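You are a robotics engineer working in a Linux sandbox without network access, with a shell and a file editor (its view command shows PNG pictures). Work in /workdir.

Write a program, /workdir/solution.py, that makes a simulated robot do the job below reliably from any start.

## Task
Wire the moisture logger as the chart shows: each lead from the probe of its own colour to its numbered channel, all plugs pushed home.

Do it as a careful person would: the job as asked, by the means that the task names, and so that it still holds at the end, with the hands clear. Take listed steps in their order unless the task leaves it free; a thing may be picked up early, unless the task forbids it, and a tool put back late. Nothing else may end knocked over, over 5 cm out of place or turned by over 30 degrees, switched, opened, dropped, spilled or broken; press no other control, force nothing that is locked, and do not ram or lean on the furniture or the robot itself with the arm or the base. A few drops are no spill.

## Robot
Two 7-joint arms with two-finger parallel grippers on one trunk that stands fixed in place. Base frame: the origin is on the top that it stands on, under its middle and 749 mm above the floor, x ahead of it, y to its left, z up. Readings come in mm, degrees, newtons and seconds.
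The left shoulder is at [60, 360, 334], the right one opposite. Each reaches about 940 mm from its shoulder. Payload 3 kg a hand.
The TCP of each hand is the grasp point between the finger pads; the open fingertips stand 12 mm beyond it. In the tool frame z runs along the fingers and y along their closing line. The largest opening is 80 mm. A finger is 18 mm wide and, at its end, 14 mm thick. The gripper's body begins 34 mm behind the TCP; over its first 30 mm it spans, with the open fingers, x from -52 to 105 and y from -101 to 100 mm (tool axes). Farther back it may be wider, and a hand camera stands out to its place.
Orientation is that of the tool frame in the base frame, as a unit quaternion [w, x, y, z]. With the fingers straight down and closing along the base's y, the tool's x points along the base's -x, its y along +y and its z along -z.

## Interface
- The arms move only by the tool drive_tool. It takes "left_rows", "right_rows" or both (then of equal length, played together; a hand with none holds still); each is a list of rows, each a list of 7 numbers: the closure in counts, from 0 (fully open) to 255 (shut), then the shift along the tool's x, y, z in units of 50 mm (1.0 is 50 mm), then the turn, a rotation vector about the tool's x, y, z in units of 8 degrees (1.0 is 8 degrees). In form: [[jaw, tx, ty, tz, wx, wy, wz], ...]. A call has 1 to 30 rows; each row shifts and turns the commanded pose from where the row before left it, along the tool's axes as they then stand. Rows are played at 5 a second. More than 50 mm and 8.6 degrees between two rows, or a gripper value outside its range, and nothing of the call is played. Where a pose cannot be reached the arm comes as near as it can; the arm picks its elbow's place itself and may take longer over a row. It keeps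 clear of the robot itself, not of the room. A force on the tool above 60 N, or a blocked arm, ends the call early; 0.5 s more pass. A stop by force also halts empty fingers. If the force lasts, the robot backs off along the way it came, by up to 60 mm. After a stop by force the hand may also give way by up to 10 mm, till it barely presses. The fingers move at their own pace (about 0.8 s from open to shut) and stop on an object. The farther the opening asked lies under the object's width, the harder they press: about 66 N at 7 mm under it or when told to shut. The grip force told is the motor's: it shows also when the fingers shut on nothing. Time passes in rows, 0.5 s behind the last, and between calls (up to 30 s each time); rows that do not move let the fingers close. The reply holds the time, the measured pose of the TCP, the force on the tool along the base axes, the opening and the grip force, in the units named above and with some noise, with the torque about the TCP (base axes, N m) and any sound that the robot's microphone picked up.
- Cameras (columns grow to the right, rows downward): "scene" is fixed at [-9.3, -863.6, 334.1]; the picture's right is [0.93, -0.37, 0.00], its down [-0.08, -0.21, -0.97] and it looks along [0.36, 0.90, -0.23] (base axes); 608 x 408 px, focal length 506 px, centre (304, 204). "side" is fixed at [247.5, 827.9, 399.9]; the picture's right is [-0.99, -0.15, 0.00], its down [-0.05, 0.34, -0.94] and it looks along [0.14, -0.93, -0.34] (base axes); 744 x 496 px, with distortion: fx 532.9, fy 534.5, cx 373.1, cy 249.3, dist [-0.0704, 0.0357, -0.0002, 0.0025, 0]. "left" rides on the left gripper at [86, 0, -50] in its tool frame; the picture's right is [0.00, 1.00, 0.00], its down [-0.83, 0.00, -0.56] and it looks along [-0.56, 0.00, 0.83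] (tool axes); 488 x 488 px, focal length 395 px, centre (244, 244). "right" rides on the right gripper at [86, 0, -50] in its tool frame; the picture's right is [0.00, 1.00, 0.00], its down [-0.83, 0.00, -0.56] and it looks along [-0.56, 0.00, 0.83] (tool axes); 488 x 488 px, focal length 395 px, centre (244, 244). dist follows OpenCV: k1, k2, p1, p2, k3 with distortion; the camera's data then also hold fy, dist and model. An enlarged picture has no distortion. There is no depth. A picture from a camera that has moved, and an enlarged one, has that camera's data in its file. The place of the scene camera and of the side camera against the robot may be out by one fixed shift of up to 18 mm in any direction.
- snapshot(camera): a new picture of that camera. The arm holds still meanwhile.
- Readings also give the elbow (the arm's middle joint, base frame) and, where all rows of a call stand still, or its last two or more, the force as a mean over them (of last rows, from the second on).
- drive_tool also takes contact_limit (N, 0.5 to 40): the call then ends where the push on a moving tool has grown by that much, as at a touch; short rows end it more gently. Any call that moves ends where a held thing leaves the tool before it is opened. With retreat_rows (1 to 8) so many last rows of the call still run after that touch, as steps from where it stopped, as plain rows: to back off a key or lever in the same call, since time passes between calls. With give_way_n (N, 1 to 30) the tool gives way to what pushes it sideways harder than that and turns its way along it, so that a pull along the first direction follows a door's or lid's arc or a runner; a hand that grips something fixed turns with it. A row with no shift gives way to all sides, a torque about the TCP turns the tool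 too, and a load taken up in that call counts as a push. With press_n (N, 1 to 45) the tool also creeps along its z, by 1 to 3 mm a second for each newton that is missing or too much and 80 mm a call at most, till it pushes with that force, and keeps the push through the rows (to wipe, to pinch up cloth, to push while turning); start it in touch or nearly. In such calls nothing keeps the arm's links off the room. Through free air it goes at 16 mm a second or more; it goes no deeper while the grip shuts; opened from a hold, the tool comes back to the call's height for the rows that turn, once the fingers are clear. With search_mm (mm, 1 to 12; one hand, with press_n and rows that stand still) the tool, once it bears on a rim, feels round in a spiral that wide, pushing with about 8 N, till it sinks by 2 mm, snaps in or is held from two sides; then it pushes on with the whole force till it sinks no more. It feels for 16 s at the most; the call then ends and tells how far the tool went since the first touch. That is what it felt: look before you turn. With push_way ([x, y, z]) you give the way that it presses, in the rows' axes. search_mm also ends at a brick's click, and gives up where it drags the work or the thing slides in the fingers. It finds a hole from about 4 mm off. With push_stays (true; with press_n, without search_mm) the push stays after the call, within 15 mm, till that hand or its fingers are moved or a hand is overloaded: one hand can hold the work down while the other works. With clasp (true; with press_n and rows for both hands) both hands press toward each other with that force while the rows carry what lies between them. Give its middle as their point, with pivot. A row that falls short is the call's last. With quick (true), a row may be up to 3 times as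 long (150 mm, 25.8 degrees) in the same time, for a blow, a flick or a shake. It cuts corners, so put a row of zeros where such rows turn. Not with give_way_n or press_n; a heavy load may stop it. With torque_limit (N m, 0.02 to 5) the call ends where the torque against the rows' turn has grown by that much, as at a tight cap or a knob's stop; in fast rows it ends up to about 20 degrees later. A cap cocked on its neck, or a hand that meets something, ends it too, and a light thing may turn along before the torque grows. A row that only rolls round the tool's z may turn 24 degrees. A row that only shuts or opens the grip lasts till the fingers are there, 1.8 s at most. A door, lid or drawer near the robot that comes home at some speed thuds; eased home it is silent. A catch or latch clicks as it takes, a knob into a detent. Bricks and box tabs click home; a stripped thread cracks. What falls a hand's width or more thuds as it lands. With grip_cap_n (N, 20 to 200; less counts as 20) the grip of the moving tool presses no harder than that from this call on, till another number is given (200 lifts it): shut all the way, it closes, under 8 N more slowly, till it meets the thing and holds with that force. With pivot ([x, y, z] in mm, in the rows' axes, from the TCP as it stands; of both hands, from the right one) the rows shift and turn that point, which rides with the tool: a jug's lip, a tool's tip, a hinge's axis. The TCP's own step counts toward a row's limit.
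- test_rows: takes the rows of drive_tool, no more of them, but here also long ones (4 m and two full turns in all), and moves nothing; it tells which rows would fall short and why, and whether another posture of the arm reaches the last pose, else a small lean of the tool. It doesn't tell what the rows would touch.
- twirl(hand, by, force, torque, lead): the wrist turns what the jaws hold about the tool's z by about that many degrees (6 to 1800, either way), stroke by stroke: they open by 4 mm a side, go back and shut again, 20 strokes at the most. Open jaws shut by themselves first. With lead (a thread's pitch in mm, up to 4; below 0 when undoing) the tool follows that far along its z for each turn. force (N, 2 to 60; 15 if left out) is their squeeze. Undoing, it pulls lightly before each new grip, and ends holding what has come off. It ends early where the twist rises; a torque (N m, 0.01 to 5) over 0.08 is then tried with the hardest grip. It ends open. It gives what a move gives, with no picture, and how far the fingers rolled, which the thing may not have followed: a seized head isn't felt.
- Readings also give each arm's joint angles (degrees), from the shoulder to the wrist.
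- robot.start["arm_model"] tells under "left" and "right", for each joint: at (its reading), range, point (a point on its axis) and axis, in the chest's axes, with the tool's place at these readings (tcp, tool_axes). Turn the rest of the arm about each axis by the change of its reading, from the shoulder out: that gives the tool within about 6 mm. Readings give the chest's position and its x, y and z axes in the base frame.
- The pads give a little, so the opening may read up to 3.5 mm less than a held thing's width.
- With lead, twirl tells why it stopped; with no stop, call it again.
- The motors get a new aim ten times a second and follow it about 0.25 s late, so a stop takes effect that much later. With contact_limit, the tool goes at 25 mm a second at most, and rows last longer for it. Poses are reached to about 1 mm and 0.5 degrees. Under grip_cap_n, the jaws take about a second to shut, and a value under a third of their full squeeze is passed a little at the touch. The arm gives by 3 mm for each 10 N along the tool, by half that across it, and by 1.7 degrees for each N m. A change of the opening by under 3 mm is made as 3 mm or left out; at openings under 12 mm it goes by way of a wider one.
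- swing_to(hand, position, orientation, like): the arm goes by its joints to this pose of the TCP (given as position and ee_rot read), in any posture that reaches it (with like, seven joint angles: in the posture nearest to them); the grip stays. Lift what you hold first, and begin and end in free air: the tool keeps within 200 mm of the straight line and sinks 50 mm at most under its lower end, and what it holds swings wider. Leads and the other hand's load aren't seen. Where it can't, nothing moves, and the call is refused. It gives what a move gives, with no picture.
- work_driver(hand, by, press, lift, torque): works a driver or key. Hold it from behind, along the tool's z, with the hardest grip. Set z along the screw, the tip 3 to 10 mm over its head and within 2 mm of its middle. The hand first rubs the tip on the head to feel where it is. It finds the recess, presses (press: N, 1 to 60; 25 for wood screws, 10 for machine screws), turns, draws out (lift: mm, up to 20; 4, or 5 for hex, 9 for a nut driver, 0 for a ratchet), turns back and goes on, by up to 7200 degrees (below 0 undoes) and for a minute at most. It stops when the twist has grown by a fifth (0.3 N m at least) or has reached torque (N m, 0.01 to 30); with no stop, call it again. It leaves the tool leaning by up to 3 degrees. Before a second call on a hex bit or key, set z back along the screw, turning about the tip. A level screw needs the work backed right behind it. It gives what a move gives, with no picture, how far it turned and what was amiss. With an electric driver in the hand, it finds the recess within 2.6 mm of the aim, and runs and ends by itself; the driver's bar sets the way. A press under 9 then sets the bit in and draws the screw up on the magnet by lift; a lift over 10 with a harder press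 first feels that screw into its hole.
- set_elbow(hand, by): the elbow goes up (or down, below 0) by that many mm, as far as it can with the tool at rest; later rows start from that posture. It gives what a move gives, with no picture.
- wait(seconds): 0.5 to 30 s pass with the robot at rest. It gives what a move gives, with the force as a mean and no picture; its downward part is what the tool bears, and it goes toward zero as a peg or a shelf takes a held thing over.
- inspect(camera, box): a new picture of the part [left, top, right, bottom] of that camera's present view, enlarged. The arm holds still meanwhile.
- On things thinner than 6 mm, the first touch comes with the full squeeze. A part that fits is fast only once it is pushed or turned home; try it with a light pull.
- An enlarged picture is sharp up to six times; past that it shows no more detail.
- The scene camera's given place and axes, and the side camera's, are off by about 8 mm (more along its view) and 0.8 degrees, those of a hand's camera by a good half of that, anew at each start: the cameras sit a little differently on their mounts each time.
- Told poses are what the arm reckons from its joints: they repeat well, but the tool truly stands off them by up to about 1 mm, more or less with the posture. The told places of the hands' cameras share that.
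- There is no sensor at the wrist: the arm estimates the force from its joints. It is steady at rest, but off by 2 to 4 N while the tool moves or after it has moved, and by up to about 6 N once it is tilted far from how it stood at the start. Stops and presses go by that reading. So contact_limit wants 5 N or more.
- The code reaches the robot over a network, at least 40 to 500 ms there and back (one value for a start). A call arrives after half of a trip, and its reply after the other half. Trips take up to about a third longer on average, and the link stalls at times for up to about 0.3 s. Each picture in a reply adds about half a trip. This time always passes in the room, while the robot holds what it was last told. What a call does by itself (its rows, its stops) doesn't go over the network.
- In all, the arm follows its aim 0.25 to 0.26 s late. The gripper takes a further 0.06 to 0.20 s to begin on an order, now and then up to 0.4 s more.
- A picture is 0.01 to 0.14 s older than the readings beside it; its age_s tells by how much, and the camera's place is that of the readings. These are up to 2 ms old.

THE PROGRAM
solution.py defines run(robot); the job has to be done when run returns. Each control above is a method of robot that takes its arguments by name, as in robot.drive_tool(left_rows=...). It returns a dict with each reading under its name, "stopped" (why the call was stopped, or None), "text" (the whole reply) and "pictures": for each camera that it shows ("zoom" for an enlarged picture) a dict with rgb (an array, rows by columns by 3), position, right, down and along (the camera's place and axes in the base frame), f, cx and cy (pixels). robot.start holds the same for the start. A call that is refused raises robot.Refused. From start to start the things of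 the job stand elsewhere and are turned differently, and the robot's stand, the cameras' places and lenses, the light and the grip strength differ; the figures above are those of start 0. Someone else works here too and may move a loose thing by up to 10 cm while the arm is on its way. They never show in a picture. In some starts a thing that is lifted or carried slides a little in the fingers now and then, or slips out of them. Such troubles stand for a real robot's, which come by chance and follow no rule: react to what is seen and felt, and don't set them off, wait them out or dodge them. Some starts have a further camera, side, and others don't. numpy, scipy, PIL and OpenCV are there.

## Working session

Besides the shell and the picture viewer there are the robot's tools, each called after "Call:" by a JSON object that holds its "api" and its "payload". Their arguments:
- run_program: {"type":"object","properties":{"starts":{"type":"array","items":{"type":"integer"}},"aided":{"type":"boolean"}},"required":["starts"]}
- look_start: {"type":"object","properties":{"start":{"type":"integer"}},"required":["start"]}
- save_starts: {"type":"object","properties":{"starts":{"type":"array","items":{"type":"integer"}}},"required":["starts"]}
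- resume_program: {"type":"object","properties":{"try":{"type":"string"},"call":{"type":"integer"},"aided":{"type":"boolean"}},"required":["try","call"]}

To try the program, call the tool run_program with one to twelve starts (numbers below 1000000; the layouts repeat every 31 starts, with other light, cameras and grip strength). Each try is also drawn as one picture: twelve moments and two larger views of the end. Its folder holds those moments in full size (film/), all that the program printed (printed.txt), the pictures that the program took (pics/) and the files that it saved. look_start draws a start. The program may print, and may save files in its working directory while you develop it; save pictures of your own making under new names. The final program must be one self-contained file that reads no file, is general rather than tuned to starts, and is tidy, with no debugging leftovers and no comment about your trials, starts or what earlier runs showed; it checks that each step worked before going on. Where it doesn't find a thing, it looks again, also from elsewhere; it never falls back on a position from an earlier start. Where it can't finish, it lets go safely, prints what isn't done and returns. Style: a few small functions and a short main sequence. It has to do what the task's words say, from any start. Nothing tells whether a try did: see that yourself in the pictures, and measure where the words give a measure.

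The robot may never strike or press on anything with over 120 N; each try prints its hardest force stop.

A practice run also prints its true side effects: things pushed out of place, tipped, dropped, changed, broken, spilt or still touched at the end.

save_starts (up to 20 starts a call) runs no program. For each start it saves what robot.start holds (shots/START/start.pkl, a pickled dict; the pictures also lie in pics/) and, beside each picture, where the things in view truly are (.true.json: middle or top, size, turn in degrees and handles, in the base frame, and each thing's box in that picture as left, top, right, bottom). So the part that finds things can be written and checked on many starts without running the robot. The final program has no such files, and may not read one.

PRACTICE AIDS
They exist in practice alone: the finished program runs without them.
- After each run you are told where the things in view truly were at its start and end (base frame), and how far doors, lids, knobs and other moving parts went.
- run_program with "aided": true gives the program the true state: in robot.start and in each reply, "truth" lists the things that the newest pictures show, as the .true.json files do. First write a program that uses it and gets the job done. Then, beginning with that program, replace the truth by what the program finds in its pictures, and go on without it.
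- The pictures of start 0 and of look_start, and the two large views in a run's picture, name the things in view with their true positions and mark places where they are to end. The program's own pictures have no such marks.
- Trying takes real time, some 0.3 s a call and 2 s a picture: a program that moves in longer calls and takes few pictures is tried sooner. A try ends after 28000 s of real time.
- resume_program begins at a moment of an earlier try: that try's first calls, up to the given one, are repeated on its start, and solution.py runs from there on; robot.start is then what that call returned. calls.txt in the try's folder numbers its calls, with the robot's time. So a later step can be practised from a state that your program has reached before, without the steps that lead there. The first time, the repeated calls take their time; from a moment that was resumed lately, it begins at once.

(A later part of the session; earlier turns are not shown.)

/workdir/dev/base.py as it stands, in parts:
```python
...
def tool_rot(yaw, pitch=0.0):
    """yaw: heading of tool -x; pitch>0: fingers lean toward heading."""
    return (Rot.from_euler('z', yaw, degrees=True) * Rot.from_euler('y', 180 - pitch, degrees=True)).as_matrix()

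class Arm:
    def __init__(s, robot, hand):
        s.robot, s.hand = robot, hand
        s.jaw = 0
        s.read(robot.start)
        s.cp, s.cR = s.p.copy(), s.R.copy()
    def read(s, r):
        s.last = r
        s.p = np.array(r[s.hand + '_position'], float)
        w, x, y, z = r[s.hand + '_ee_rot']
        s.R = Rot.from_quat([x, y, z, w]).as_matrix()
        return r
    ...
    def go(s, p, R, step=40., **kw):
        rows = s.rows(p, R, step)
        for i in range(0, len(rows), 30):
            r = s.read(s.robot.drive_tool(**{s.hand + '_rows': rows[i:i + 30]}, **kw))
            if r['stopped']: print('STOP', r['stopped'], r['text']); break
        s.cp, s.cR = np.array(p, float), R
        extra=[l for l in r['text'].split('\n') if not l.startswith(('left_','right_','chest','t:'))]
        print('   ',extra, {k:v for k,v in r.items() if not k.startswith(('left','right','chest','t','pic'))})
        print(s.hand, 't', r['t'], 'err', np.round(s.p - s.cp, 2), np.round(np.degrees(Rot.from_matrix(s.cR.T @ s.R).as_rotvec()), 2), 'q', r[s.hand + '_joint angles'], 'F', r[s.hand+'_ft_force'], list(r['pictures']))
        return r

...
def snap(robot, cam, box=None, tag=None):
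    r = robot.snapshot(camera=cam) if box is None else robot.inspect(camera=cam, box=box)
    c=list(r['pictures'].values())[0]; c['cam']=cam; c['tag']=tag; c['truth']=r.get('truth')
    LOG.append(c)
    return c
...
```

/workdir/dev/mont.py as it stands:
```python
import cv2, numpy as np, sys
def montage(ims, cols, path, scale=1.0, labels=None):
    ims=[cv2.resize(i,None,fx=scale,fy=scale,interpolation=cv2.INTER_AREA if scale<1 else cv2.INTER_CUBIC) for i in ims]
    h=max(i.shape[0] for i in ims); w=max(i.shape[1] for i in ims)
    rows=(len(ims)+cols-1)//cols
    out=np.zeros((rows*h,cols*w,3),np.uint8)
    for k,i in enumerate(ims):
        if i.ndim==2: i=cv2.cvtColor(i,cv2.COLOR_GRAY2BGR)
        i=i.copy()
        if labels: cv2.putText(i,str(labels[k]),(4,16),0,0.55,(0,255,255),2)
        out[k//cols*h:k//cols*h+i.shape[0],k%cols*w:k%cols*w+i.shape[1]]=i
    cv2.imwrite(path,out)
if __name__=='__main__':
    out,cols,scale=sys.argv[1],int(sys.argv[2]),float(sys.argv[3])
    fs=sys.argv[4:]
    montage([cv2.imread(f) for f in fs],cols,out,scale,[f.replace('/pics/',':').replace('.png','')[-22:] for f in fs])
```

View /workdir/v/a.png

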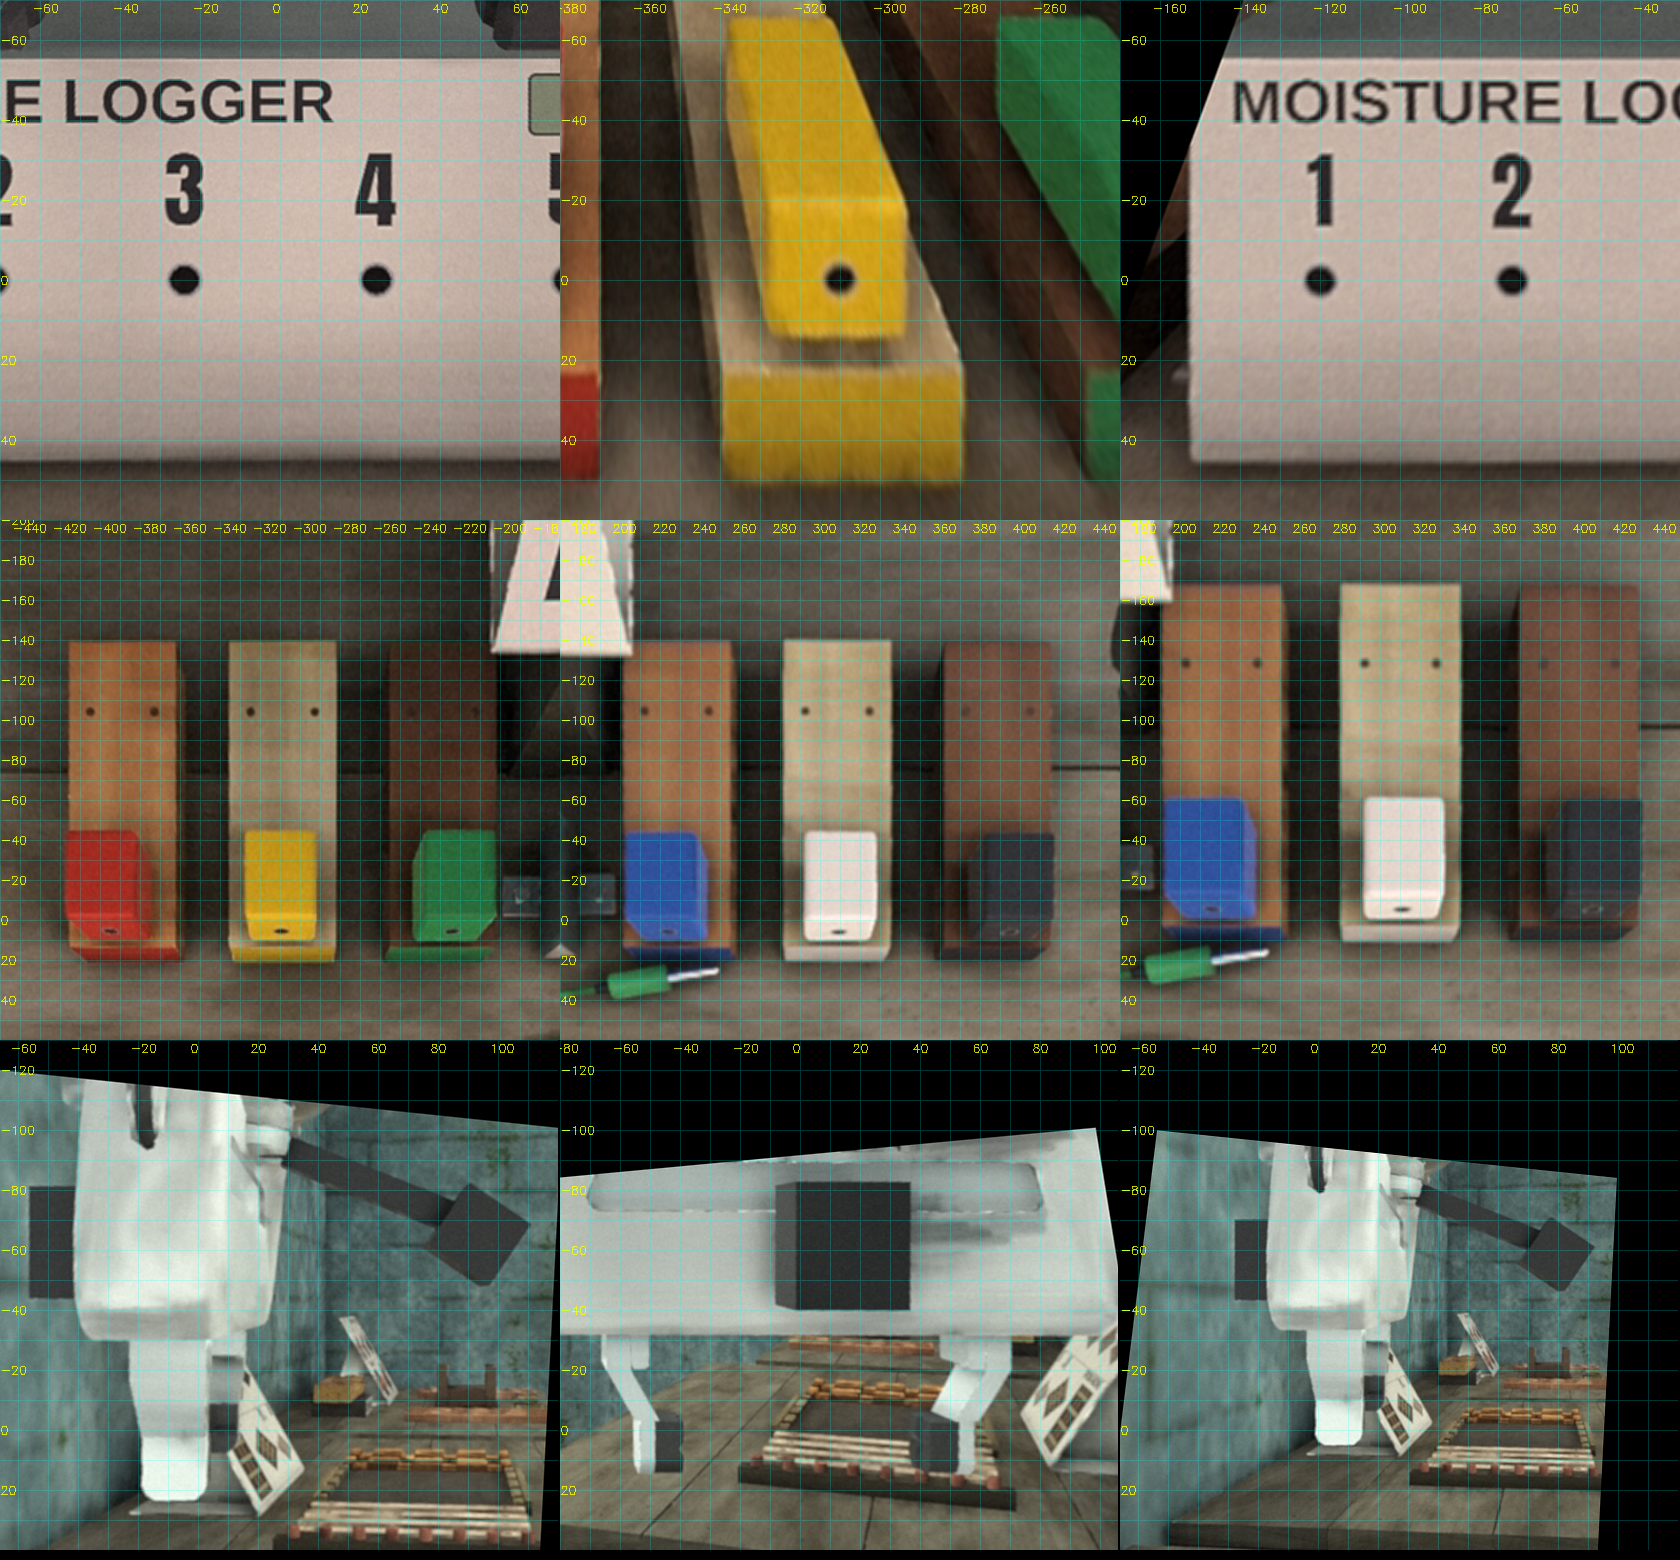

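```bash
cd /workdir; python3 - <<'E'
s=open('dev/base.py').read()
s=s.replace("""        s.cp, s.cR = np.array(p, float), R
        extra""","""        s.cp, s.cR = np.array(p, float), R
        if r['stopped'] or 'out of reach' in r['text']: s.cp, s.cR = s.p, s.R
        extra""")
s=s.replace("if not l.startswith(('left_','right_','chest','t:'))]","if not l.startswith(('left_','right_','chest','t:','left joints','right joints'))]")
s=s.replace("print('   ',extra, {k:v for k,v in r.items() if not k.startswith(('left','right','chest','t','pic'))})","if extra: print('   ',extra)")
s=s.replace("print('STOP', r['stopped'], r['text'])","print('STOP', r['stopped'])").replace("list(r['pictures']))","'T',r[s.hand+'_torque'],'w',r[s.hand+'_grip_width'],r[s.hand+'_grip_force'])")
s+='''
def tr(c,name): print('TRUE',[(t['centre'],t['yaw'],t.get('tilt')) for t in c['truth'] if t['name']==name+' plug'])
def jaw(w): return float(np.clip(255*(1-w/80),0,255))
def hd(a): return np.array([np.cos(np.radians(a)),np.sin(np.radians(a)),0])
Z=np.array([0,0,1.])
'''
open('dev/base.py','w').write(s)
E
cat dev/base.py > solution.py; cat >> solution.py <<'E'
def main(robot):
    L, R = Arm(robot,'left'), Arm(robot,'right')
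    R.go([330,-380,330], tool_rot(0,0))
    L.go([330,380,330], tool_rot(0,0))
    C=np.array([487.06,20.6,36.]); n=hd(7); a=hd(97)
    L.jaw=jaw(36)
    L.go([320,80,40],tool_rot(60,18)); L.go([320,80,-5],tool_rot(60,18),step=3,contact_limit=6); print(L.p); r=L.read(robot.wait(seconds=1)); print(L.p,r['left_ft_force'])
    L.go([320,80,100],tool_rot(60,18)); L.go([330,380,330], tool_rot(0,0))
    for arm,cen,h,off,mode in [(R,[282,169,-2],98,120,0),(R,[357,-361,-2],-82,-220,1)]:
        pit=18 if mode==0 else 0
        g=np.array(cen)-hd(h)*13+Z*7.3; Rg=tool_rot(h,pit); arm.jaw=jaw(36)
        arm.go(g+Z*80,Rg); c=snap(robot,arm.hand); arm.go(g,Rg,20); snap(robot,arm.hand); arm.jaw=255; arm.go(g,Rg); tr(snap(robot,arm.hand),'blue')
        arm.go(g+Z*80,Rg,20)
        Ri=tool_rot(7,pit); home=C+a*off-n*20+Z*7.3
        arm.go(home-n*70+Z*30,Ri,25); arm.go(home-n*38,Ri,15); robot.wait(seconds=.5); tr(snap(robot,arm.hand),'blue'); snap(robot,arm.hand,[144,288,344,488])
        if mode==0:
            for d in [32,30,28,26,22,18,14,10,8,6,4,3,2,1,0,-1,-2,-3,-4,-5,-6]:
                print(d,end=' '); r=arm.go(home-n*d,Ri)
                if np.linalg.norm(r[arm.hand+'_ft_force'])>40: break
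        else:
            r=arm.go(home+n*8,Ri,3,contact_limit=35)
        print('depth',(arm.p-home)@n)
        tr(snap(robot,arm.hand),'blue')
        arm.go(arm.p,Ri); arm.jaw=jaw(26); arm.go(arm.cp,Ri); arm.go(arm.cp+Z*70,Ri); tr(snap(robot,arm.hand),'blue')
        arm.go(home-n*60+Z*200,tool_rot(7,-20)); tr(snap(robot,arm.hand),'blue'); snap(robot,'side')
E
```

```text
(no output)
```

Call:
{"api": "run_program", "payload": {"starts": [0], "aided": true}}

```text
start 0: the program ran to its end; ended at 81 s after 69 calls; force stops 0; side effects: none; picture: runs/006_start0/film.png
truly, at the start (base frame, mm): red lead middle [427.0, -109.0, -6.0]; red plug middle [367.0, 151.0, -2.0], turned -161.0 degrees; red plug middle [438.0, -373.0, -2.0], turned -9.0 degrees; yellow lead middle [198.0, -20.0, -6.0]; yellow plug middle [170.0, 243.0, -2.0], turned -171.0 degrees; yellow plug middle [249.0, -283.0, -2.0], turned 11.0 degrees; green lead middle [435.0, 76.0, -6.0]; green plug middle [367.0, 328.0, -2.0], turned -151.0 degrees; green plug middle [497.0, -183.0, -2.0], turned 17.0 degrees; blue lead middle [318.0, -96.0, -6.0]; blue plug middle [282.0, 169.0, -2.0], turned -172.0 degrees; blue plug middle [357.0, -361.0, -2.0], turned 8.0 degrees; white lead middle [352.0, -72.0, -4.0]; white plug middle [322.0, 176.0, -2.0], turned -24.0 degrees; white plug middle [429.0, -319.0, -2.0], turned -179.0 degrees; black lead middle [247.0, 12.0, -6.0]
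truly, at the end (base frame, mm): red lead middle [427.0, -109.0, -6.0]; red plug middle [366.0, 151.0, -2.0], turned -161.0 degrees; red plug middle [439.0, -373.0, -2.0], turned -8.0 degrees; yellow lead middle [198.0, -20.0, -6.0]; yellow plug middle [170.0, 243.0, -2.0], turned -171.0 degrees; yellow plug middle [249.0, -283.0, -2.0], turned 11.0 degrees; green lead middle [435.0, 76.0, -6.0]; green plug middle [367.0, 328.0, -2.0], turned -151.0 degrees; green plug middle [497.0, -183.0, -2.0], turned 17.0 degrees; blue lead middle [316.0, -83.0, -6.0]; blue plug middle [280.0, 167.0, -2.0], turned 41.0 degrees; blue plug middle [474.0, -216.0, 3.0], turned -114.0 degrees; white lead middle [357.0, -70.0, -6.0]; white plug middle [314.0, 191.0, -2.0], turned -5.0 degrees; white plug middle [425.0, -329.0, -2.0], turned -171.0 degrees; black lead middle [247.0, 12.0, -6.0]
```

```bash
cd /workdir; d=$(ls -d runs/* | tail -1); echo $d; cut -c1-250 $d/out.txt; cat > dev/show.py <<'E'
import pickle,sys,cv2
from mont import montage
L=pickle.load(open(sys.argv[1]+'/log.pkl','rb'))
idx=list(range(len(L)))
if len(sys.argv)>4: idx=eval(sys.argv[4])
def im(c):
    i=c['rgb'][...,::-1]
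    return i[::-1,::-1] if i.shape[0]==i.shape[1] else cv2.resize(i,(488,488*i.shape[0]//i.shape[1]))
montage([im(L[i]) for i in idx],int(sys.argv[2]),'v/a.png',float(sys.argv[3]),idx)
E
python3 dev/show.py $d 6 0.65
```

```text
runs/006_start0
right t 3.4 err [0.5 0.6 1. ] [0. 0. 0.] q [3.9, -54.2, -7.2, 163.0, -6.2, 71.1, 1.7] F [-0.7, -0.3, -0.4] T [-0.05, -0.04, -0.13] w 80.0 0.0
left t 5.2 err [-0.4  0.  -0.2] [ 0.11 -0.23  0.11] q [0.2, -54.4, -4.1, 163.5, -3.4, 70.6, -1.1] F [-1.2, 1.8, 2.8] T [-0.22, -0.21, 0.0] w 80.0 0.0
left t 8.5 err [-0.4 -0.1 -0.6] [-0.14 -0.17  0.09] q [-49.6, -46.8, 118.8, 148.5, 56.3, 33.0, 79.0] F [-1.2, 1.8, 2.6] T [-0.22, 0.0, -0.04] w 35.5 0.1
STOP stopped in row 13 (left hand): the force on the tool changed by as much as was asked; the commanded pose now lies on the row's line, as far along as the tool got
    ["stopped in row 13 (left hand): the force on the tool changed by as much as was asked; the commanded pose now lies on the row's line, as far along as the tool got"]
left t 11.7 err [0. 0. 0.] [0. 0. 0.] q [-55.2, -49.2, 125.8, 146.2, 61.4, 30.1, 76.2] F [-0.8, 0.7, 3.0] T [-0.15, 0.02, -0.07] w 35.5 0.1
[319.8  79.6   9.3]
[319.8  79.7   9.4] [-0.6, 0.7, 2.0]
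left t 14.6 err [-0.4  0.8 -0.3] [ 0.31 -0.12 -0.35] q [-37.2, -44.3, 103.0, 151.9, 48.1, 39.4, 82.7] F [0.6, 0.5, -0.5] T [-0.06, -0.07, 0.02] w 35.5 0.0
left t 17.3 err [-2.8  0.5 -0.4] [ 0.11 -0.34 -0.11] q [-17.8, -56.1, 12.0, 163.8, 10.7, 71.6, -14.3] F [0.9, -1.1, 2.0] T [0.14, 0.09, 0.06] w 35.5 0.0
right t 21.7 err [0.49 0.67 0.3 ] [ 0.08 -0.19  0.18] q [56.5, 24.7, 11.7, 132.3, 30.0, 9.0, -60.4] F [-2.1, -0.4, 0.4] T [-0.23, -0.18, -0.14] w 36.3 0.2
right t 23.4 err [ 0.79  1.07 13.  ] [ 1.45 -0.33 -0.03] q [53.7, 36.0, 15.3, 129.2, 30.4, -0.5, -63.5] F [-8.1, -9.5, 29.0] T [-0.26, -0.91, -0.19] w 35.9 0.0
right t 24.9 err [ 1.49  5.17 13.5 ] [ 0.63 -0.56 -0.15] q [52.9, 36.3, 15.9, 128.3, 30.3, 0.6, -63.8] F [-1.9, 1.9, 27.5] T [-0.14, -0.09, 0.01] w 0.0 50.7
TRUE [([284.0, 171.0, -2.0], -172.0, 90), ([358.0, -360.0, -2.0], 9.0, 90)]
right t 26.6 err [-0.01  0.87  0.5 ] [-0.02  0.04  0.2 ] q [58.0, 24.6, 10.4, 132.2, 31.2, 9.5, -61.1] F [-1.1, -0.8, -1.3] T [0.0, 0.0, 0.01] w 0.0 49.5
right t 29.6 err [0.59 0.96 0.7 ] [-0.23  0.22  0.42] q [107.3, 41.9, -44.5, 124.0, 38.1, 19.4, 30.7] F [-1.4, -0.8, -0.5] T [-0.09, -0.19, 0.06] w 0.0 50.4
right t 30.9 err [0.13 0.36 0.2 ] [-0.17  0.23  0.06] q [99.2, 46.6, -39.2, 118.4, 39.8, 17.9, 27.4] F [-1.7, 0.2, 0.0] T [-0.12, -0.12, -0.01] w 0.0 50.5
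TRUE [([281.0, 167.0, -2.0], -176.0, 90), ([356.0, -363.0, -2.0], 11.0, 90)]
32 right t 33.4 err [0.58 0.03 0.1 ] [-0.17  0.23  0.06] q [98.3, 46.9, -39.0, 117.7, 39.7, 18.2, 27.0] F [-1.4, 0.3, 0.0] T [-0.19, -0.17, -0.05] w 0.0 50.5
30 right t 34.3 err [0.19 0.29 0.3 ] [-0.17  0.23  0.06] q [98.1, 47.0, -39.0, 117.4, 39.6, 18.2, 26.9] F [-1.1, -0.2, -0.5] T [-0.12, -0.15, -0.07] w 0.0 49.8
28 right t 35.1 err [0.41 0.74 0.4 ] [-0.17  0.23  0.06] q [97.8, 47.2, -38.9, 117.0, 39.6, 18.4, 26.9] F [-0.5, 0.2, -0.8] T [-0.19, -0.08, -0.07] w 0.0 50.4
26 right t 36.0 err [0.12 0.7  0.6 ] [-0.17  0.23  0.06] q [97.6, 47.2, -38.9, 116.8, 39.5, 18.5, 26.8] F [-0.5, -0.6, -0.6] T [-0.07, -0.14, -0.09] w 0.0 50.0
22 right t 36.9 err [-0.15  0.61  0.4 ] [-0.17  0.23  0.06] q [97.1, 47.5, -38.8, 116.3, 39.4, 18.7, 26.6] F [0.3, -0.1, -0.1] T [-0.1, -0.06, -0.07] w 0.0 50.2
18 right t 37.7 err [0.18 0.93 0.3 ] [-0.17  0.23  0.06] q [96.5, 47.7, -38.7, 115.7, 39.3, 18.9, 26.4] F [-0.9, 0.1, -0.6] T [-0.12, -0.21, -0.02] w 0.0 49.8
14 right t 38.6 err [0.31 0.64 0.4 ] [-0.17  0.23  0.06] q [95.9, 47.9, -38.6, 115.1, 39.2, 19.1, 26.2] F [-0.6, -0.6, 0.5] T [-0.04, -0.14, 0.02] w 0.0 50.3
10 right t 39.4 err [-0.06  0.75  0.1 ] [-0.17  0.23  0.06] q [95.4, 48.2, -38.5, 114.6, 39.1, 19.3, 26.1] F [-1.5, -0.9, 0.4] T [0.0, -0.19, 0.03] w 0.0 50.7
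8 right t 40.3 err [0.26 0.71 0.2 ] [-0.17  0.23  0.06] q [95.1, 48.3, -38.5, 114.3, 39.1, 19.4, 26.0] F [-1.0, -0.8, 0.6] T [-0.01, -0.16, -0.01] w 0.0 50.4
6 right t 41.1 err [0.37 0.66 0.1 ] [-0.17  0.23  0.06] q [94.8, 48.5, -38.4, 114.0, 39.0, 19.5, 25.9] F [-1.0, -0.5, 0.1] T [0.0, -0.19, -0.01] w 0.0 50.2
4 right t 42.0 err [-0.11  0.72  0.4 ] [-0.17  0.23  0.06] q [94.6, 48.6, -38.4, 113.7, 39.0, 19.6, 25.8] F [-0.4, -0.2, -0.1] T [-0.08, -0.08, 0.01] w 0.0 50.3
3 right t 42.9 err [0.49 1.1  0.1 ] [-0.17  0.23  0.06] q [94.4, 48.7, -38.4, 113.5, 38.9, 19.7, 25.8] F [-0.1, -0.3, 0.0] T [-0.07, -0.03, 0.03] w 0.0 50.3
2 right t 43.7 err [0.1  0.88 0.2 ] [-0.29  0.23  0.08] q [94.3, 48.7, -38.3, 113.4, 38.9, 19.7, 25.7] F [-0.1, -0.4, 0.1] T [-0.1, -0.06, 0.02] w 0.0 50.2
1 right t 44.6 err [0.51 1.15 0.1 ] [-0.17  0.23  0.06] q [94.1, 48.8, -38.3, 113.1, 38.9, 19.8, 25.7] F [-0.1, -0.6, -0.4] T [-0.06, -0.07, 0.04] w 0.0 50.4
0 right t 45.4 err [0.42 0.53 0.  ] [-0.29  0.23  0.08] q [93.9, 48.8, -38.3, 113.1, 38.9, 19.8, 25.6] F [-1.1, -0.9, -0.5] T [-0.01, -0.18, 0.02] w 0.0 50.9
-1 right t 46.3 err [ 0.72  0.81 -0.1 ] [-0.17  0.23  0.06] q [93.8, 49.0, -38.2, 112.8, 38.8, 20.0, 25.6] F [-1.2, -0.9, 0.6] T [0.03, -0.11, -0.02] w 0.0 50.4
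-2 right t 47.1 err [0.73 0.49 1.2 ] [-0.17  0.23  0.06] q [93.7, 48.9, -38.3, 112.8, 38.8, 20.0, 25.5] F [-1.6, -0.9, 0.4] T [0.0, -0.14, -0.02] w 0.0 50.1
-3 right t 48.0 err [1.04 0.87 1.  ] [-0.17  0.23  0.06] q [93.6, 49.0, -38.3, 112.6, 38.7, 20.1, 25.6] F [-1.5, -1.3, 0.2] T [0.04, -0.15, -0.01] w 0.0 50.1
-4 right t 48.9 err [-0.05  0.74  1.  ] [-0.17  0.23  0.06] q [93.6, 49.0, -38.3, 112.6, 38.7, 20.1, 25.5] F [-1.5, -1.0, 0.1] T [0.01, -0.15, -0.03] w 0.0 50.1
-5 right t 49.7 err [0.75 1.12 1.1 ] [-0.17  0.23  0.06] q [93.3, 49.1, -38.3, 112.3, 38.7, 20.3, 25.5] F [-1.8, -1.2, 0.5] T [0.0, -0.23, -0.06] w 0.0 50.5
-6 right t 50.6 err [0.66 0.6  1.  ] [-0.29  0.23  0.08] q [93.2, 49.1, -38.2, 112.2, 38.7, 20.2, 25.4] F [-1.5, -0.9, 0.5] T [-0.03, -0.2, -0.08] w 0.0 49.9
depth 6.728246737080118
TRUE [([281.0, 167.0, -2.0], -176.0, 90), ([356.0, -363.0, -2.0], 11.0, 90)]
right t 51.7 err [0.3 0.9 1. ] [-0.17  0.23  0.06] q [93.2, 49.1, -38.3, 112.1, 38.5, 20.4, 25.5] F [-1.6, -0.6, 0.4] T [-0.07, -0.24, -0.07] w 0.0 50.5
right t 52.9 err [0.3 0.9 0.9] [-0.29  0.23  0.08] q [93.2, 49.1, -38.3, 112.1, 38.5, 20.4, 25.5] F [-1.4, -0.7, 0.3] T [-0.06, -0.22, -0.08] w 26.1 0.1
right t 54.0 err [0.7 0.5 0.7] [-0.29  0.23  0.08] q [99.8, 42.5, -46.8, 114.9, 34.8, 26.5, 26.9] F [-0.5, -0.7, -0.9] T [0.0, -0.11, -0.02] w 26.1 0.0
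TRUE [([281.0, 167.0, -2.0], -176.0, 90), ([356.0, -363.0, -2.0], 11.0, 90)]
right t 56.1 err [1.47 0.34 1.2 ] [ 0.17  0.08 -0.07] q [90.6, 28.5, -45.9, 100.1, 33.0, 79.1, 26.3] F [-0.5, -0.4, -0.5] T [-0.14, -0.01, -0.02] w 26.1 0.1
TRUE [([281.0, 167.0, -2.0], -176.0, 90), ([356.0, -363.0, -2.0], 11.0, 90)]
right t 59.9 err [-0.59  0.63  1.2 ] [0.14 0.33 0.13] q [52.5, -7.5, -59.6, 172.9, -29.7, 12.7, 104.3] F [0.0, 0.4, -0.6] T [-0.09, -0.03, -0.02] w 35.9 0.1
right t 62.5 err [0.21 1.63 0.5 ] [ 0.08  0.09 -0.03] q [21.6, 21.7, -1.6, 158.3, 85.6, 0.8, 16.4] F [-0.6, -0.4, -0.3] T [-0.03, -0.1, 0.05] w 35.9 0.0
right t 64.0 err [-0.29  0.73  0.7 ] [ 0.15  0.17 -0.03] q [21.6, 21.6, -1.9, 158.5, 85.2, 0.9, 16.7] F [-0.7, -0.8, -0.2] T [-0.01, -0.12, 0.05] w 12.5 66.3
TRUE [([281.0, 167.0, -2.0], -176.0, 90), ([357.0, -363.0, -2.0], 10.0, 90)]
right t 67.5 err [-0.29  1.13  0.5 ] [ 0.24  0.1  -0.03] q [111.7, 47.9, -85.3, 166.4, 82.3, 48.4, 32.1] F [0.3, -0.8, -0.6] T [-0.09, -0.03, -0.06] w 12.5 66.2
right t 70.6 err [-0.04  0.93  0.6 ] [-0.24  0.1   0.35] q [108.4, 44.5, -72.9, 149.6, 74.9, 44.3, -34.2] F [-0.6, -0.7, -1.3] T [-0.03, -0.11, -0.03] w 12.5 65.9
right t 71.8 err [0.2  0.53 0.2 ] [-0.13  0.22  0.35] q [97.6, 48.9, -64.5, 142.4, 78.0, 44.3, -36.7] F [-1.3, -0.3, -0.5] T [-0.05, -0.15, 0.03] w 12.5 65.9
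TRUE [([279.0, 166.0, -2.0], 14.0, 90), ([472.0, -203.0, 36.0], 96.0, 90)]
STOP stopped in row 7 (right hand): the force on the tool changed by as much as was asked; the commanded pose now lies on the row's line, as far along as the tool got
    ["stopped in row 7 (right hand): the force on the tool changed by as much as was asked; the commanded pose now lies on the row's line, as far along as the tool got"]
right t 75.5 err [0. 0. 0.] [0. 0. 0.] q [96.8, 49.5, -64.5, 141.4, 77.4, 45.2, -36.9] F [-2.2, -0.7, -0.8] T [-0.02, -0.12, -0.1] w 12.5 66.0
depth -32.48189026271752
TRUE [([279.0, 167.0, -2.0], 14.0, 90), ([477.0, -201.0, 35.0], 82.0, 90)]
right t 76.6 err [-0.3  0.1  0.1] [-0.09 -0.46  0.23] q [97.3, 49.4, -64.3, 141.9, 78.8, 43.9, -37.1] F [-1.2, -0.7, -0.4] T [-0.01, -0.23, -0.09] w 12.5 66.1
right t 77.8 err [-0.2  0.1  0.5] [-0.09 -0.46  0.23] q [97.3, 49.3, -64.4, 141.9, 78.6, 44.0, -37.1] F [-1.5, -0.4, 0.0] T [-0.03, -0.27, -0.09] w 26.1 0.2
right t 78.9 err [-0.9 -0.3  0.6] [-0.08 -0.58  0.23] q [108.4, 44.5, -79.4, 145.4, 67.0, 48.2, -30.7] F [-0.5, -1.2, -1.2] T [-0.02, -0.15, -0.07] w 26.1 0.2
TRUE [([280.0, 167.0, -2.0], 41.0, 90), ([474.0, -216.0, 3.0], -114.0, 93)]
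right t 80.7 err [-1.77 -0.39  0.7 ] [ 0.14 -0.83  0.4 ] q [116.3, 42.2, -102.2, 135.4, 39.5, 82.6, -19.1] F [-0.8, -1.1, -0.2] T [0.06, -0.13, -0.08] w 26.1 0.1
TRUE [([280.0, 167.0, -2.0], 41.0, 90), ([474.0, -216.0, 3.0], -114.0, 93)]
```

View /workdir/v/a.png

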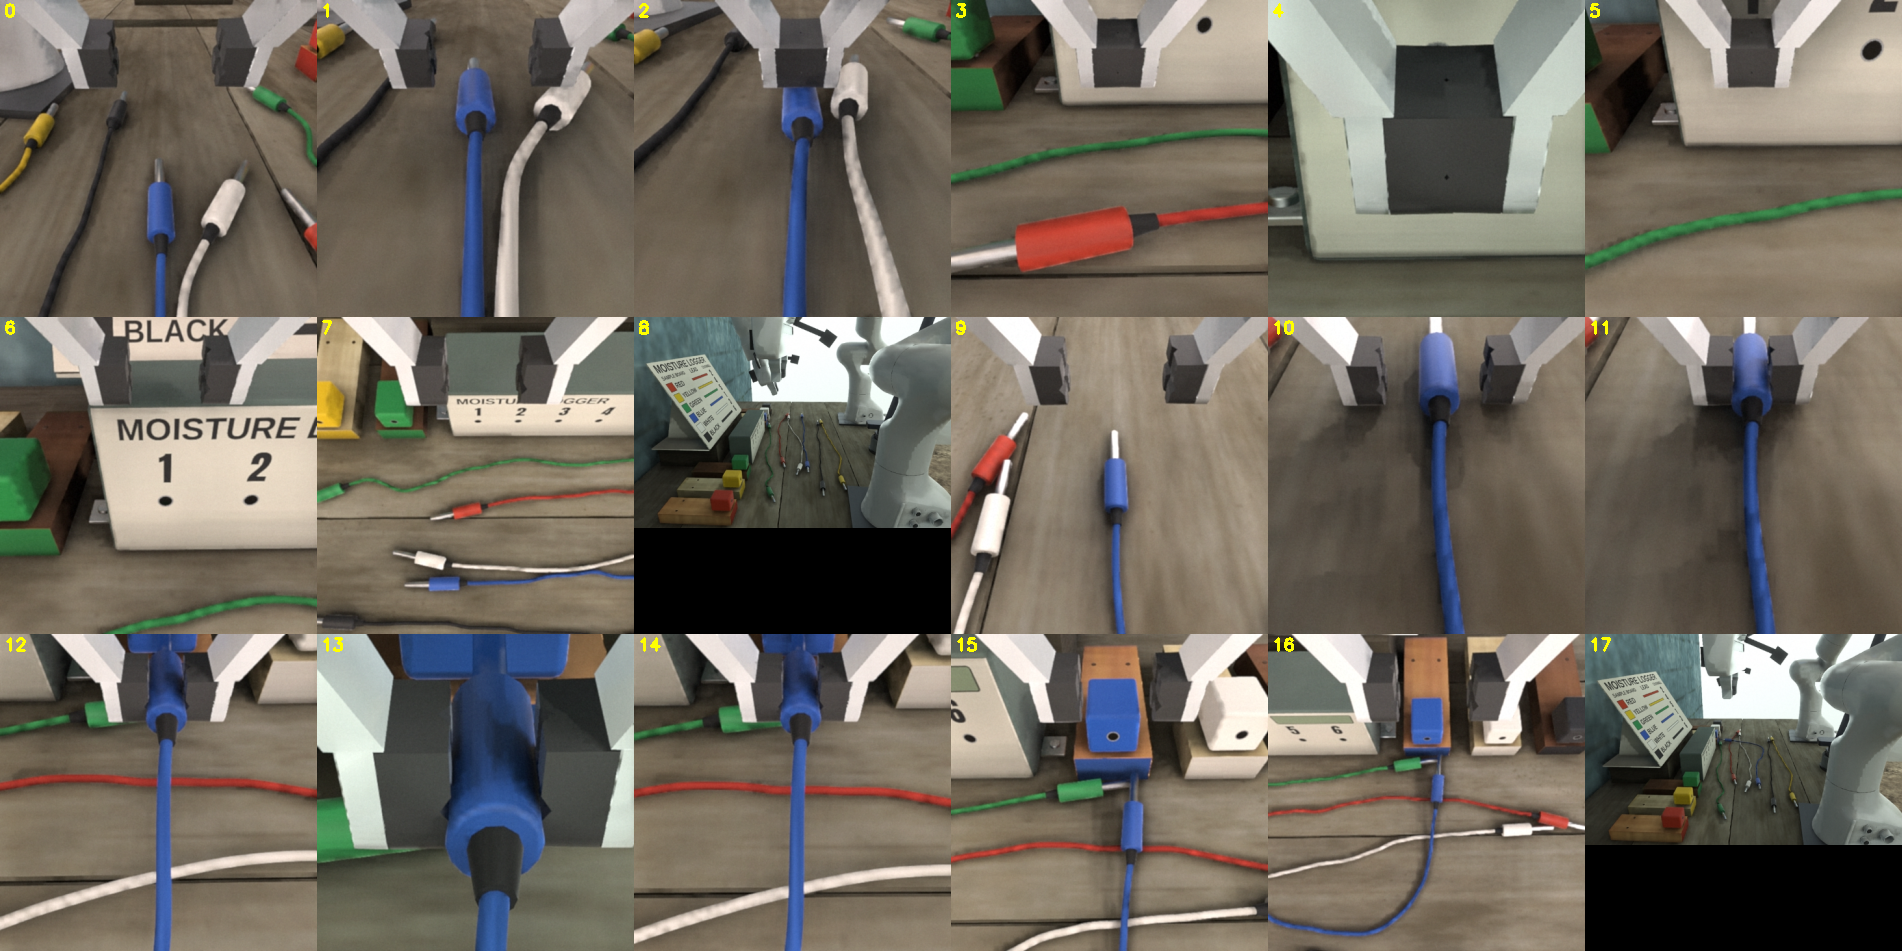

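```bash
cd /workdir; python3 - <<'E'
s=open('dev/base.py').read()
s=s.replace("        print(s.hand, 't', r['t']","        if s.verbose: print(s.hand, 't', r['t']").replace("s.jaw = 0","s.jaw = 0; s.verbose=True").replace("if r['stopped']: print('STOP', r['stopped']); break","if r['stopped']: break").replace("if extra: print","if extra and s.verbose: print")
s+='''
def swing(arm,p,R):
    s=1 if arm.hand=='left' else -1
    head=np.degrees(np.arctan2(p[1]-s*360,p[0]-60)); yaw=np.degrees(np.arctan2(-R[1,0],-R[0,0]))
    q7=(s*(yaw-head)+225)%360-225
    x,y,z,w=Rot.from_matrix(R).as_quat(); t=time.time()
    try: r=arm.read(arm.robot.swing_to(hand=arm.hand,position=[float(v) for v in p],orientation=[w,x,y,z],like=[-s*head,10,0,140,0,40,float(np.clip(q7,-180,90))]))
    except arm.robot.Refused as e: print('REFUSED',e); return
    print('swing',r['t'],round(time.time()-t,1),arm.p-p,np.degrees(Rot.from_matrix(R.T@arm.R).as_rotvec()),r[arm.hand+'_joint angles'],[l for l in r['text'].split('\\n') if not l.startswith(('left','right','chest','t:'))])
    arm.cp,arm.cR=np.array(p,float),R
'''
open('dev/base.py','w').write(s)
E
cat dev/base.py > solution.py; cat >> solution.py <<'E'
def main(robot):
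    L, R = Arm(robot,'left'), Arm(robot,'right')
    swing(R,[330,-380,330], tool_rot(0,0))
    swing(L,[330,380,330], tool_rot(0,0))
    C=np.array([487.06,20.6,36.]); n=hd(7); a=hd(97)
    arm,cen,h,off=R,[357,-361,-2],-82,-120
    pit=18
    g=np.array(cen)-hd(h)*13+Z*7.3; Rg=tool_rot(h,pit); arm.jaw=jaw(36)
    swing(arm,g+Z*80,Rg); arm.go(g+Z*80,Rg);arm.go(g+Z*10,Rg,20)
    for dz in (2,0,-1,-2,-3,-4,0): arm.go(g+Z*dz,Rg)
    snap(robot,arm.hand); arm.jaw=255; arm.go(g,Rg); tr(snap(robot,arm.hand),'blue')
    arm.go(g+Z*80,Rg,20)
    Ri=tool_rot(7,pit); home=C+a*off-n*20+Z*7.3
    arm.go(home-n*70+Z*30,Ri,25); arm.go(home-n*38+Z*25+a*12,Ri,15); snap(robot,arm.hand); arm.go(home-n*38-Z*12,Ri,15); snap(robot,arm.hand);  snap(robot,arm.hand,[144,288,344,488]); arm.go(home-n*38,Ri,15); robot.wait(seconds=.5); tr(snap(robot,arm.hand),'blue'); snap(robot,arm.hand,[144,288,344,488])
    arm.verbose=False
    for dz in (4.5,3,1.5,0,-1.5):
        for dy in (1.5,0,-1.5,-3):
            o=home+a*dy+Z*dz
            arm.go(o-n*37,Ri); e=arm.p-home; r=arm.go(o-n*24,Ri,1,contact_limit=6)
            print('(%4.1f %4.1f) %5.1f'%(e@a,e[2],(arm.p-home)@n),end=' | '); arm.go(o-n*37,Ri,5)
        print()
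    tr(snap(robot,arm.hand,[144,288,344,488]),'blue')
    arm.verbose=True
    for dy,dz,N in [(2.5,-1,12),(0,0,45)]:
        arm.go(home-n*37,Ri,5); arm.go(home-n*35+a*dy+Z*dz,Ri)
        r=arm.read(robot.drive_tool(right_rows=[[255,0,0,0,0,0,0]]*2,press_n=N,search_mm=5,push_way=[float(v) for v in Ri.T@n])); print([l for l in r['text'].split('\n') if not l.startswith(('left','chest'))])
        e=arm.p-home; print('at',e@n,e@a,e[2]); tr(snap(robot,arm.hand,[144,288,344,488]),'blue')
        arm.cp=arm.p.copy(); arm.go(arm.cp,Ri)
    for k in range(3): arm.go(arm.cp-n*.7,Ri)
    arm.go(arm.cp+n*2.1,Ri)
    arm.jaw=jaw(26); arm.go(arm.cp,Ri); arm.go(arm.cp+Z*70-n*20,Ri); tr(snap(robot,arm.hand),'blue')
    arm.go(home-n*40+Z*130,tool_rot(7,-20)); tr(snap(robot,arm.hand),'blue'); snap(robot,'side',[200,180,400,313])
E
```

```text
(no output)
```

Call:
{"api": "run_program", "payload": {"starts": [0], "aided": true}}

```text
start 0: the program ran to its end; ended at 152 s after 107 calls; force stops 0; side effects: none; picture: runs/007_start0/film.png
truly, at the start (base frame, mm): red lead middle [427.0, -109.0, -6.0]; red plug middle [367.0, 151.0, -2.0], turned -161.0 degrees; red plug middle [438.0, -373.0, -2.0], turned -9.0 degrees; yellow lead middle [198.0, -20.0, -6.0]; yellow plug middle [170.0, 243.0, -2.0], turned -171.0 degrees; yellow plug middle [249.0, -283.0, -2.0], turned 11.0 degrees; green lead middle [435.0, 76.0, -6.0]; green plug middle [367.0, 328.0, -2.0], turned -151.0 degrees; green plug middle [497.0, -183.0, -2.0], turned 17.0 degrees; blue lead middle [318.0, -96.0, -6.0]; blue plug middle [282.0, 169.0, -2.0], turned -172.0 degrees; blue plug middle [357.0, -361.0, -2.0], turned 8.0 degrees; white lead middle [352.0, -72.0,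 -4.0]; white plug middle [322.0, 176.0, -2.0], turned -24.0 degrees; white plug middle [429.0, -319.0, -2.0], turned -179.0 degrees; black lead middle [247.0, 12.0, -6.0]
truly, at the end (base frame, mm): red lead middle [427.0, -109.0, -6.0]; red plug middle [367.0, 151.0, -2.0], turned -161.0 degrees; red plug middle [438.0, -373.0, -2.0], turned -9.0 degrees; yellow lead middle [198.0, -20.0, -6.0]; yellow plug middle [170.0, 243.0, -2.0], turned -171.0 degrees; yellow plug middle [249.0, -283.0, -2.0], turned 11.0 degrees; green lead middle [435.0, 76.0, -6.0]; green plug middle [367.0, 328.0, -2.0], turned -151.0 degrees; green plug middle [497.0, -183.0, -2.0], turned 17.0 degrees; blue lead middle [328.0, -56.0, 4.0]; blue plug middle [280.0, 164.0, -2.0], turned 16.0 degrees; blue plug middle [495.0, -99.0, 40.0], turned 93.0 degrees; white lead middle [354.0, -68.0, -5.0]; white plug middle [317.0, 186.0, -2.0], turned -17.0 degrees; white plug middle [430.0, -319.0, -2.0], turned -178.0 degrees; black lead middle [247.0, 12.0, -6.0]
```

```bash
cd /workdir; d=$(ls -d runs/* | tail -1); echo $d; cut -c1-850 $d/out.txt | sed 's/ q \[[^]]*\]//'; python3 dev/show.py $d 5 0.7
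```

```text
runs/007_start0
swing 2.8 1.2 [-0.8 -0.2 -0.2] [ 0.11  0.   -0.11] [-4.5, -54.0, 0.3, 163.4, 0.1, 70.7, -4.5] []
swing 4.7 0.9 [ 0.1  0.4 -0.1] [ 0.23  0.11 -0.23] [-4.6, -53.8, 0.2, 163.2, 0.3, 70.7, -4.4] []
swing 8.5 1.6 [-0.29 -0.37  0.2 ] [0.04 0.14 0.11] [-62.4, -49.0, 102.9, 167.3, 72.7, 34.4, 51.1] []
right t 9.7 err [-0.19 -0.47  0.2 ] [0.04 0.14 0.11] F [1.4, -0.7, 0.4] T [-0.03, 0.14, -0.12] w 35.5 0.1
right t 11.2 err [-0.09 -0.37  0.1 ] [ 0.05 -0.02  0.11] F [-0.2, -0.6, -0.6] T [-0.03, -0.17, 0.01] w 35.5 0.0
right t 12.0 err [-0.09  0.43 -0.2 ] [0.04 0.14 0.11] F [-0.5, -1.6, 0.7] T [0.07, -0.11, -0.03] w 35.5 0.1
right t 12.9 err [0.01 0.43 0.5 ] [0.04 0.14 0.11] F [-1.2, -0.8, 3.5] T [0.12, -0.13, -0.03] w 35.5 0.1
right t 13.8 err [0.01 0.43 1.5 ] [0.04 0.14 0.11] F [-1.0, -0.7, 5.1] T [0.08, -0.12, -0.04] w 35.5 0.1
right t 14.6 err [0.01 0.43 2.5 ] [0.04 0.14 0.11] F [-1.4, -0.6, 8.0] T [0.11, -0.11, -0.03] w 35.5 0.0
right t 15.5 err [0.01 0.43 3.5 ] [0.04 0.14 0.11] F [-1.8, -0.4, 11.4] T [0.14, -0.11, 0.0] w 35.5 0.0
right t 16.3 err [0.01 0.43 4.5 ] [0.04 0.14 0.11] F [-2.1, -0.1, 14.4] T [0.15, -0.09, -0.02] w 35.5 0.0
right t 17.2 err [0.01 0.43 0.5 ] [0.04 0.14 0.11] F [-1.1, -1.0, 5.6] T [0.11, -0.13, -0.02] w 35.5 0.1
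right t 18.7 err [-0.09  0.73  0.5 ] [0.04 0.14 0.11] F [-1.0, -0.1, 5.3] T [0.09, -0.13, -0.03] w 12.5 65.7
TRUE [([282.0, 169.0, -2.0], -172.0, 90), ([357.0, -361.0, -2.0], 8.0, 90)]
right t 20.4 err [-0.09  0.13 -0.1 ] [0.04 0.14 0.11] F [-0.8, -2.1, -0.6] T [0.2, -0.12, -0.08] w 12.5 65.3
right t 23.5 err [-0.26 -0.33 -0.6 ] [ 0.13 -0.09  0.36] F [-1.4, -1.3, -0.4] T [0.11, -0.14, -0.08] w 12.5 65.8
right t 24.7 err [-0.35 -0.94 -0.6 ] [-0.18  0.01 -0.05] F [0.6, -1.5, -0.1] T [0.01, -0.01, -0.01] w 12.5 66.3
right t 26.4 err [ 0.18  0.07 -0.7 ] [-0.17 -0.1  -0.05] F [-0.4, -1.2, 0.4] T [0.04, -0.09, 0.05] w 12.5 65.8
right t 27.7 err [-0.22 -0.03 -0.3 ] [-0.06  0.02 -0.07] F [-0.1, -0.8, -0.2] T [0.02, -0.05, 0.03] w 12.5 66.0
TRUE [([280.0, 164.0, -2.0], 16.0, 90), ([459.0, -104.0, 35.0], 94.0, 90)]
( 0.6  4.0) -23.6 | (-0.6  4.1) -23.2 | (-1.6  4.5) -30.6 | (-4.0  4.4) -31.7 | 
( 1.5  3.2) -28.8 | ( 0.9  2.3) -30.7 | (-1.0  2.9) -30.6 | (-4.6  2.3) -31.8 | 
( 0.8  2.1) -30.7 | ( 0.3  1.0) -31.3 | (-1.6  1.2) -31.6 | (-3.5  1.4) -31.7 | 
( 0.8  0.2) -31.5 | (-0.1  0.2) -31.5 | (-1.5  0.4) -31.9 | (-3.3  0.6) -31.5 | 
( 0.8 -0.8) -31.8 | ( 0.1 -1.1) -31.6 | (-1.7 -1.3) -31.8 | (-2.7 -1.6) -31.8 | 
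TRUE [([280.0, 164.0, -2.0], 16.0, 90), ([461.0, -107.0, 34.0], 96.0, 90)]
right t 120.5 err [ 0.19 -0.15 -0.2 ] [0.08 0.13 0.14] F [-0.1, -0.9, -0.7] T [-0.08, -0.12, 0.01] w 12.5 65.9
right t 121.4 err [ 0.41 -0.87 -0.3 ] [0.08 0.13 0.14] F [-0.2, -0.8, -0.2] T [-0.07, -0.09, 0.04] w 12.5 66.3
['t: 130.8', 'right_position: [467.9, -101.7, 48.2]', 'right_ee_rot: [0.149, -0.057, 0.987, 0.007]', 'right_ft_force: [-1.2, -1.0, -1.1]', 'right_mean force: [-7.82, -1.65, -0.04]', 'right_torque: [-0.17, -0.14, -0.08]', 'right_grip_width: 12.5', 'right_grip_force: 66.0', 'right_joint angles: [-75.5, -49.1, 123.6, 137.3, 91.8, 24.6, -32.9]', 'right_elbow: [59.1, -83.0, 507.0]', "right joints allow a turn about the tool's z of: [150.0, -170.0]", 'the right tool went since the first touch: [17.8, 0.9, 6.3]', 'stopped in row 2 (right hand): it sank and bears again, or is held from two sides; the commanded pose is now the measured one']
at -13.921804963897307 0.9466222739089344 4.900000000000006
TRUE [([280.0, 164.0, -2.0], 16.0, 90), ([483.0, -100.0, 40.0], 92.0, 89)]
right t 131.9 err [0. 0. 0.] [0.3  0.84 0.34] F [-0.5, -0.7, -1.1] T [-0.19, -0.14, -0.09] w 12.5 65.6
right t 133.6 err [-0.61  0.35  0.3 ] [0.3  0.84 0.34] F [0.4, -1.0, -0.3] T [0.05, 0.06, -0.02] w 12.5 66.2
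right t 134.4 err [-0.39  0.01  0.2 ] [0.3  0.84 0.34] F [0.5, -0.9, 0.1] T [0.03, 0.08, -0.02] w 12.5 66.1
['t: 142.9', 'right_position: [480.3, -100.9, 47.9]', 'right_ee_rot: [0.137, -0.062, 0.989, 0.01]', 'right_ft_force: [-1.9, -0.4, -1.1]', 'right_mean force: [-19.34, -2.83, 0.81]', 'right_torque: [0.06, -0.25, 0.03]', 'right_grip_width: 12.5', 'right_grip_force: 66.5', 'right_joint angles: [-77.1, -50.2, 122.7, 135.6, 89.8, 27.6, -32.6]', 'right_elbow: [66.9, -80.0, 501.9]', "right joints allow a turn about the tool's z of: [150.0, -270.0]", 'the right tool went since the first touch: [29.9, 3.2, 4.9]', 'heard: snap', 'stopped in row 2 (right hand): it sank and bears again, or is held from two sides; the commanded pose is now the measured one']
at -1.5167372088207627 0.22947933699815784 4.600000000000001
TRUE [([280.0, 164.0, -2.0], 16.0, 90), ([495.0, -99.0, 40.0], 92.0, 89)]
right t 144.0 err [0. 0. 0.] [-0.21  2.22 -0.14] F [-1.0, -1.0, -1.2] T [0.08, -0.25, 0.02] w 12.5 65.7
right t 144.8 err [0.59 0.09 0.  ] [-0.19  2.22 -0.03] F [1.4, -1.5, -0.9] T [0.05, -0.24, 0.03] w 12.5 66.0
right t 145.7 err [1.29 0.17 0.  ] [-0.2   2.09 -0.15] F [4.0, 1.0, -1.9] T [0.06, -0.24, 0.04] w 12.5 66.2
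right t 146.6 err [1.98 0.26 0.  ] [-0.2   2.09 -0.15] F [7.1, 0.3, -2.4] T [0.08, -0.22, 0.06] w 12.5 65.8
right t 147.4 err [-0.1  0.   0. ] [-0.19  2.1  -0.03] F [-0.6, -1.1, -0.7] T [0.06, -0.28, 0.01] w 12.5 66.7
right t 148.5 err [-0.1  0.   0. ] [-0.19  2.1  -0.03] F [-0.5, -0.9, -1.0] T [0.07, -0.21, 0.06] w 25.4 0.2
right t 149.5 err [ 2.45 -0.56  0.6 ] [-0.19  2.1  -0.03] F [0.3, 0.3, -1.4] T [-0.05, -0.1, -0.11] w 25.4 0.2
TRUE [([280.0, 164.0, -2.0], 16.0, 90), ([495.0, -99.0, 40.0], 93.0, 89)]
right t 151.4 err [4.17 0.72 1.4 ] [-0.08  2.16 -0.02] F [-0.9, -0.5, 0.0] T [-0.1, 0.0, 0.0] w 25.4 0.2
TRUE [([280.0, 164.0, -2.0], 16.0, 90), ([495.0, -99.0, 40.0], 93.0, 89)]
```

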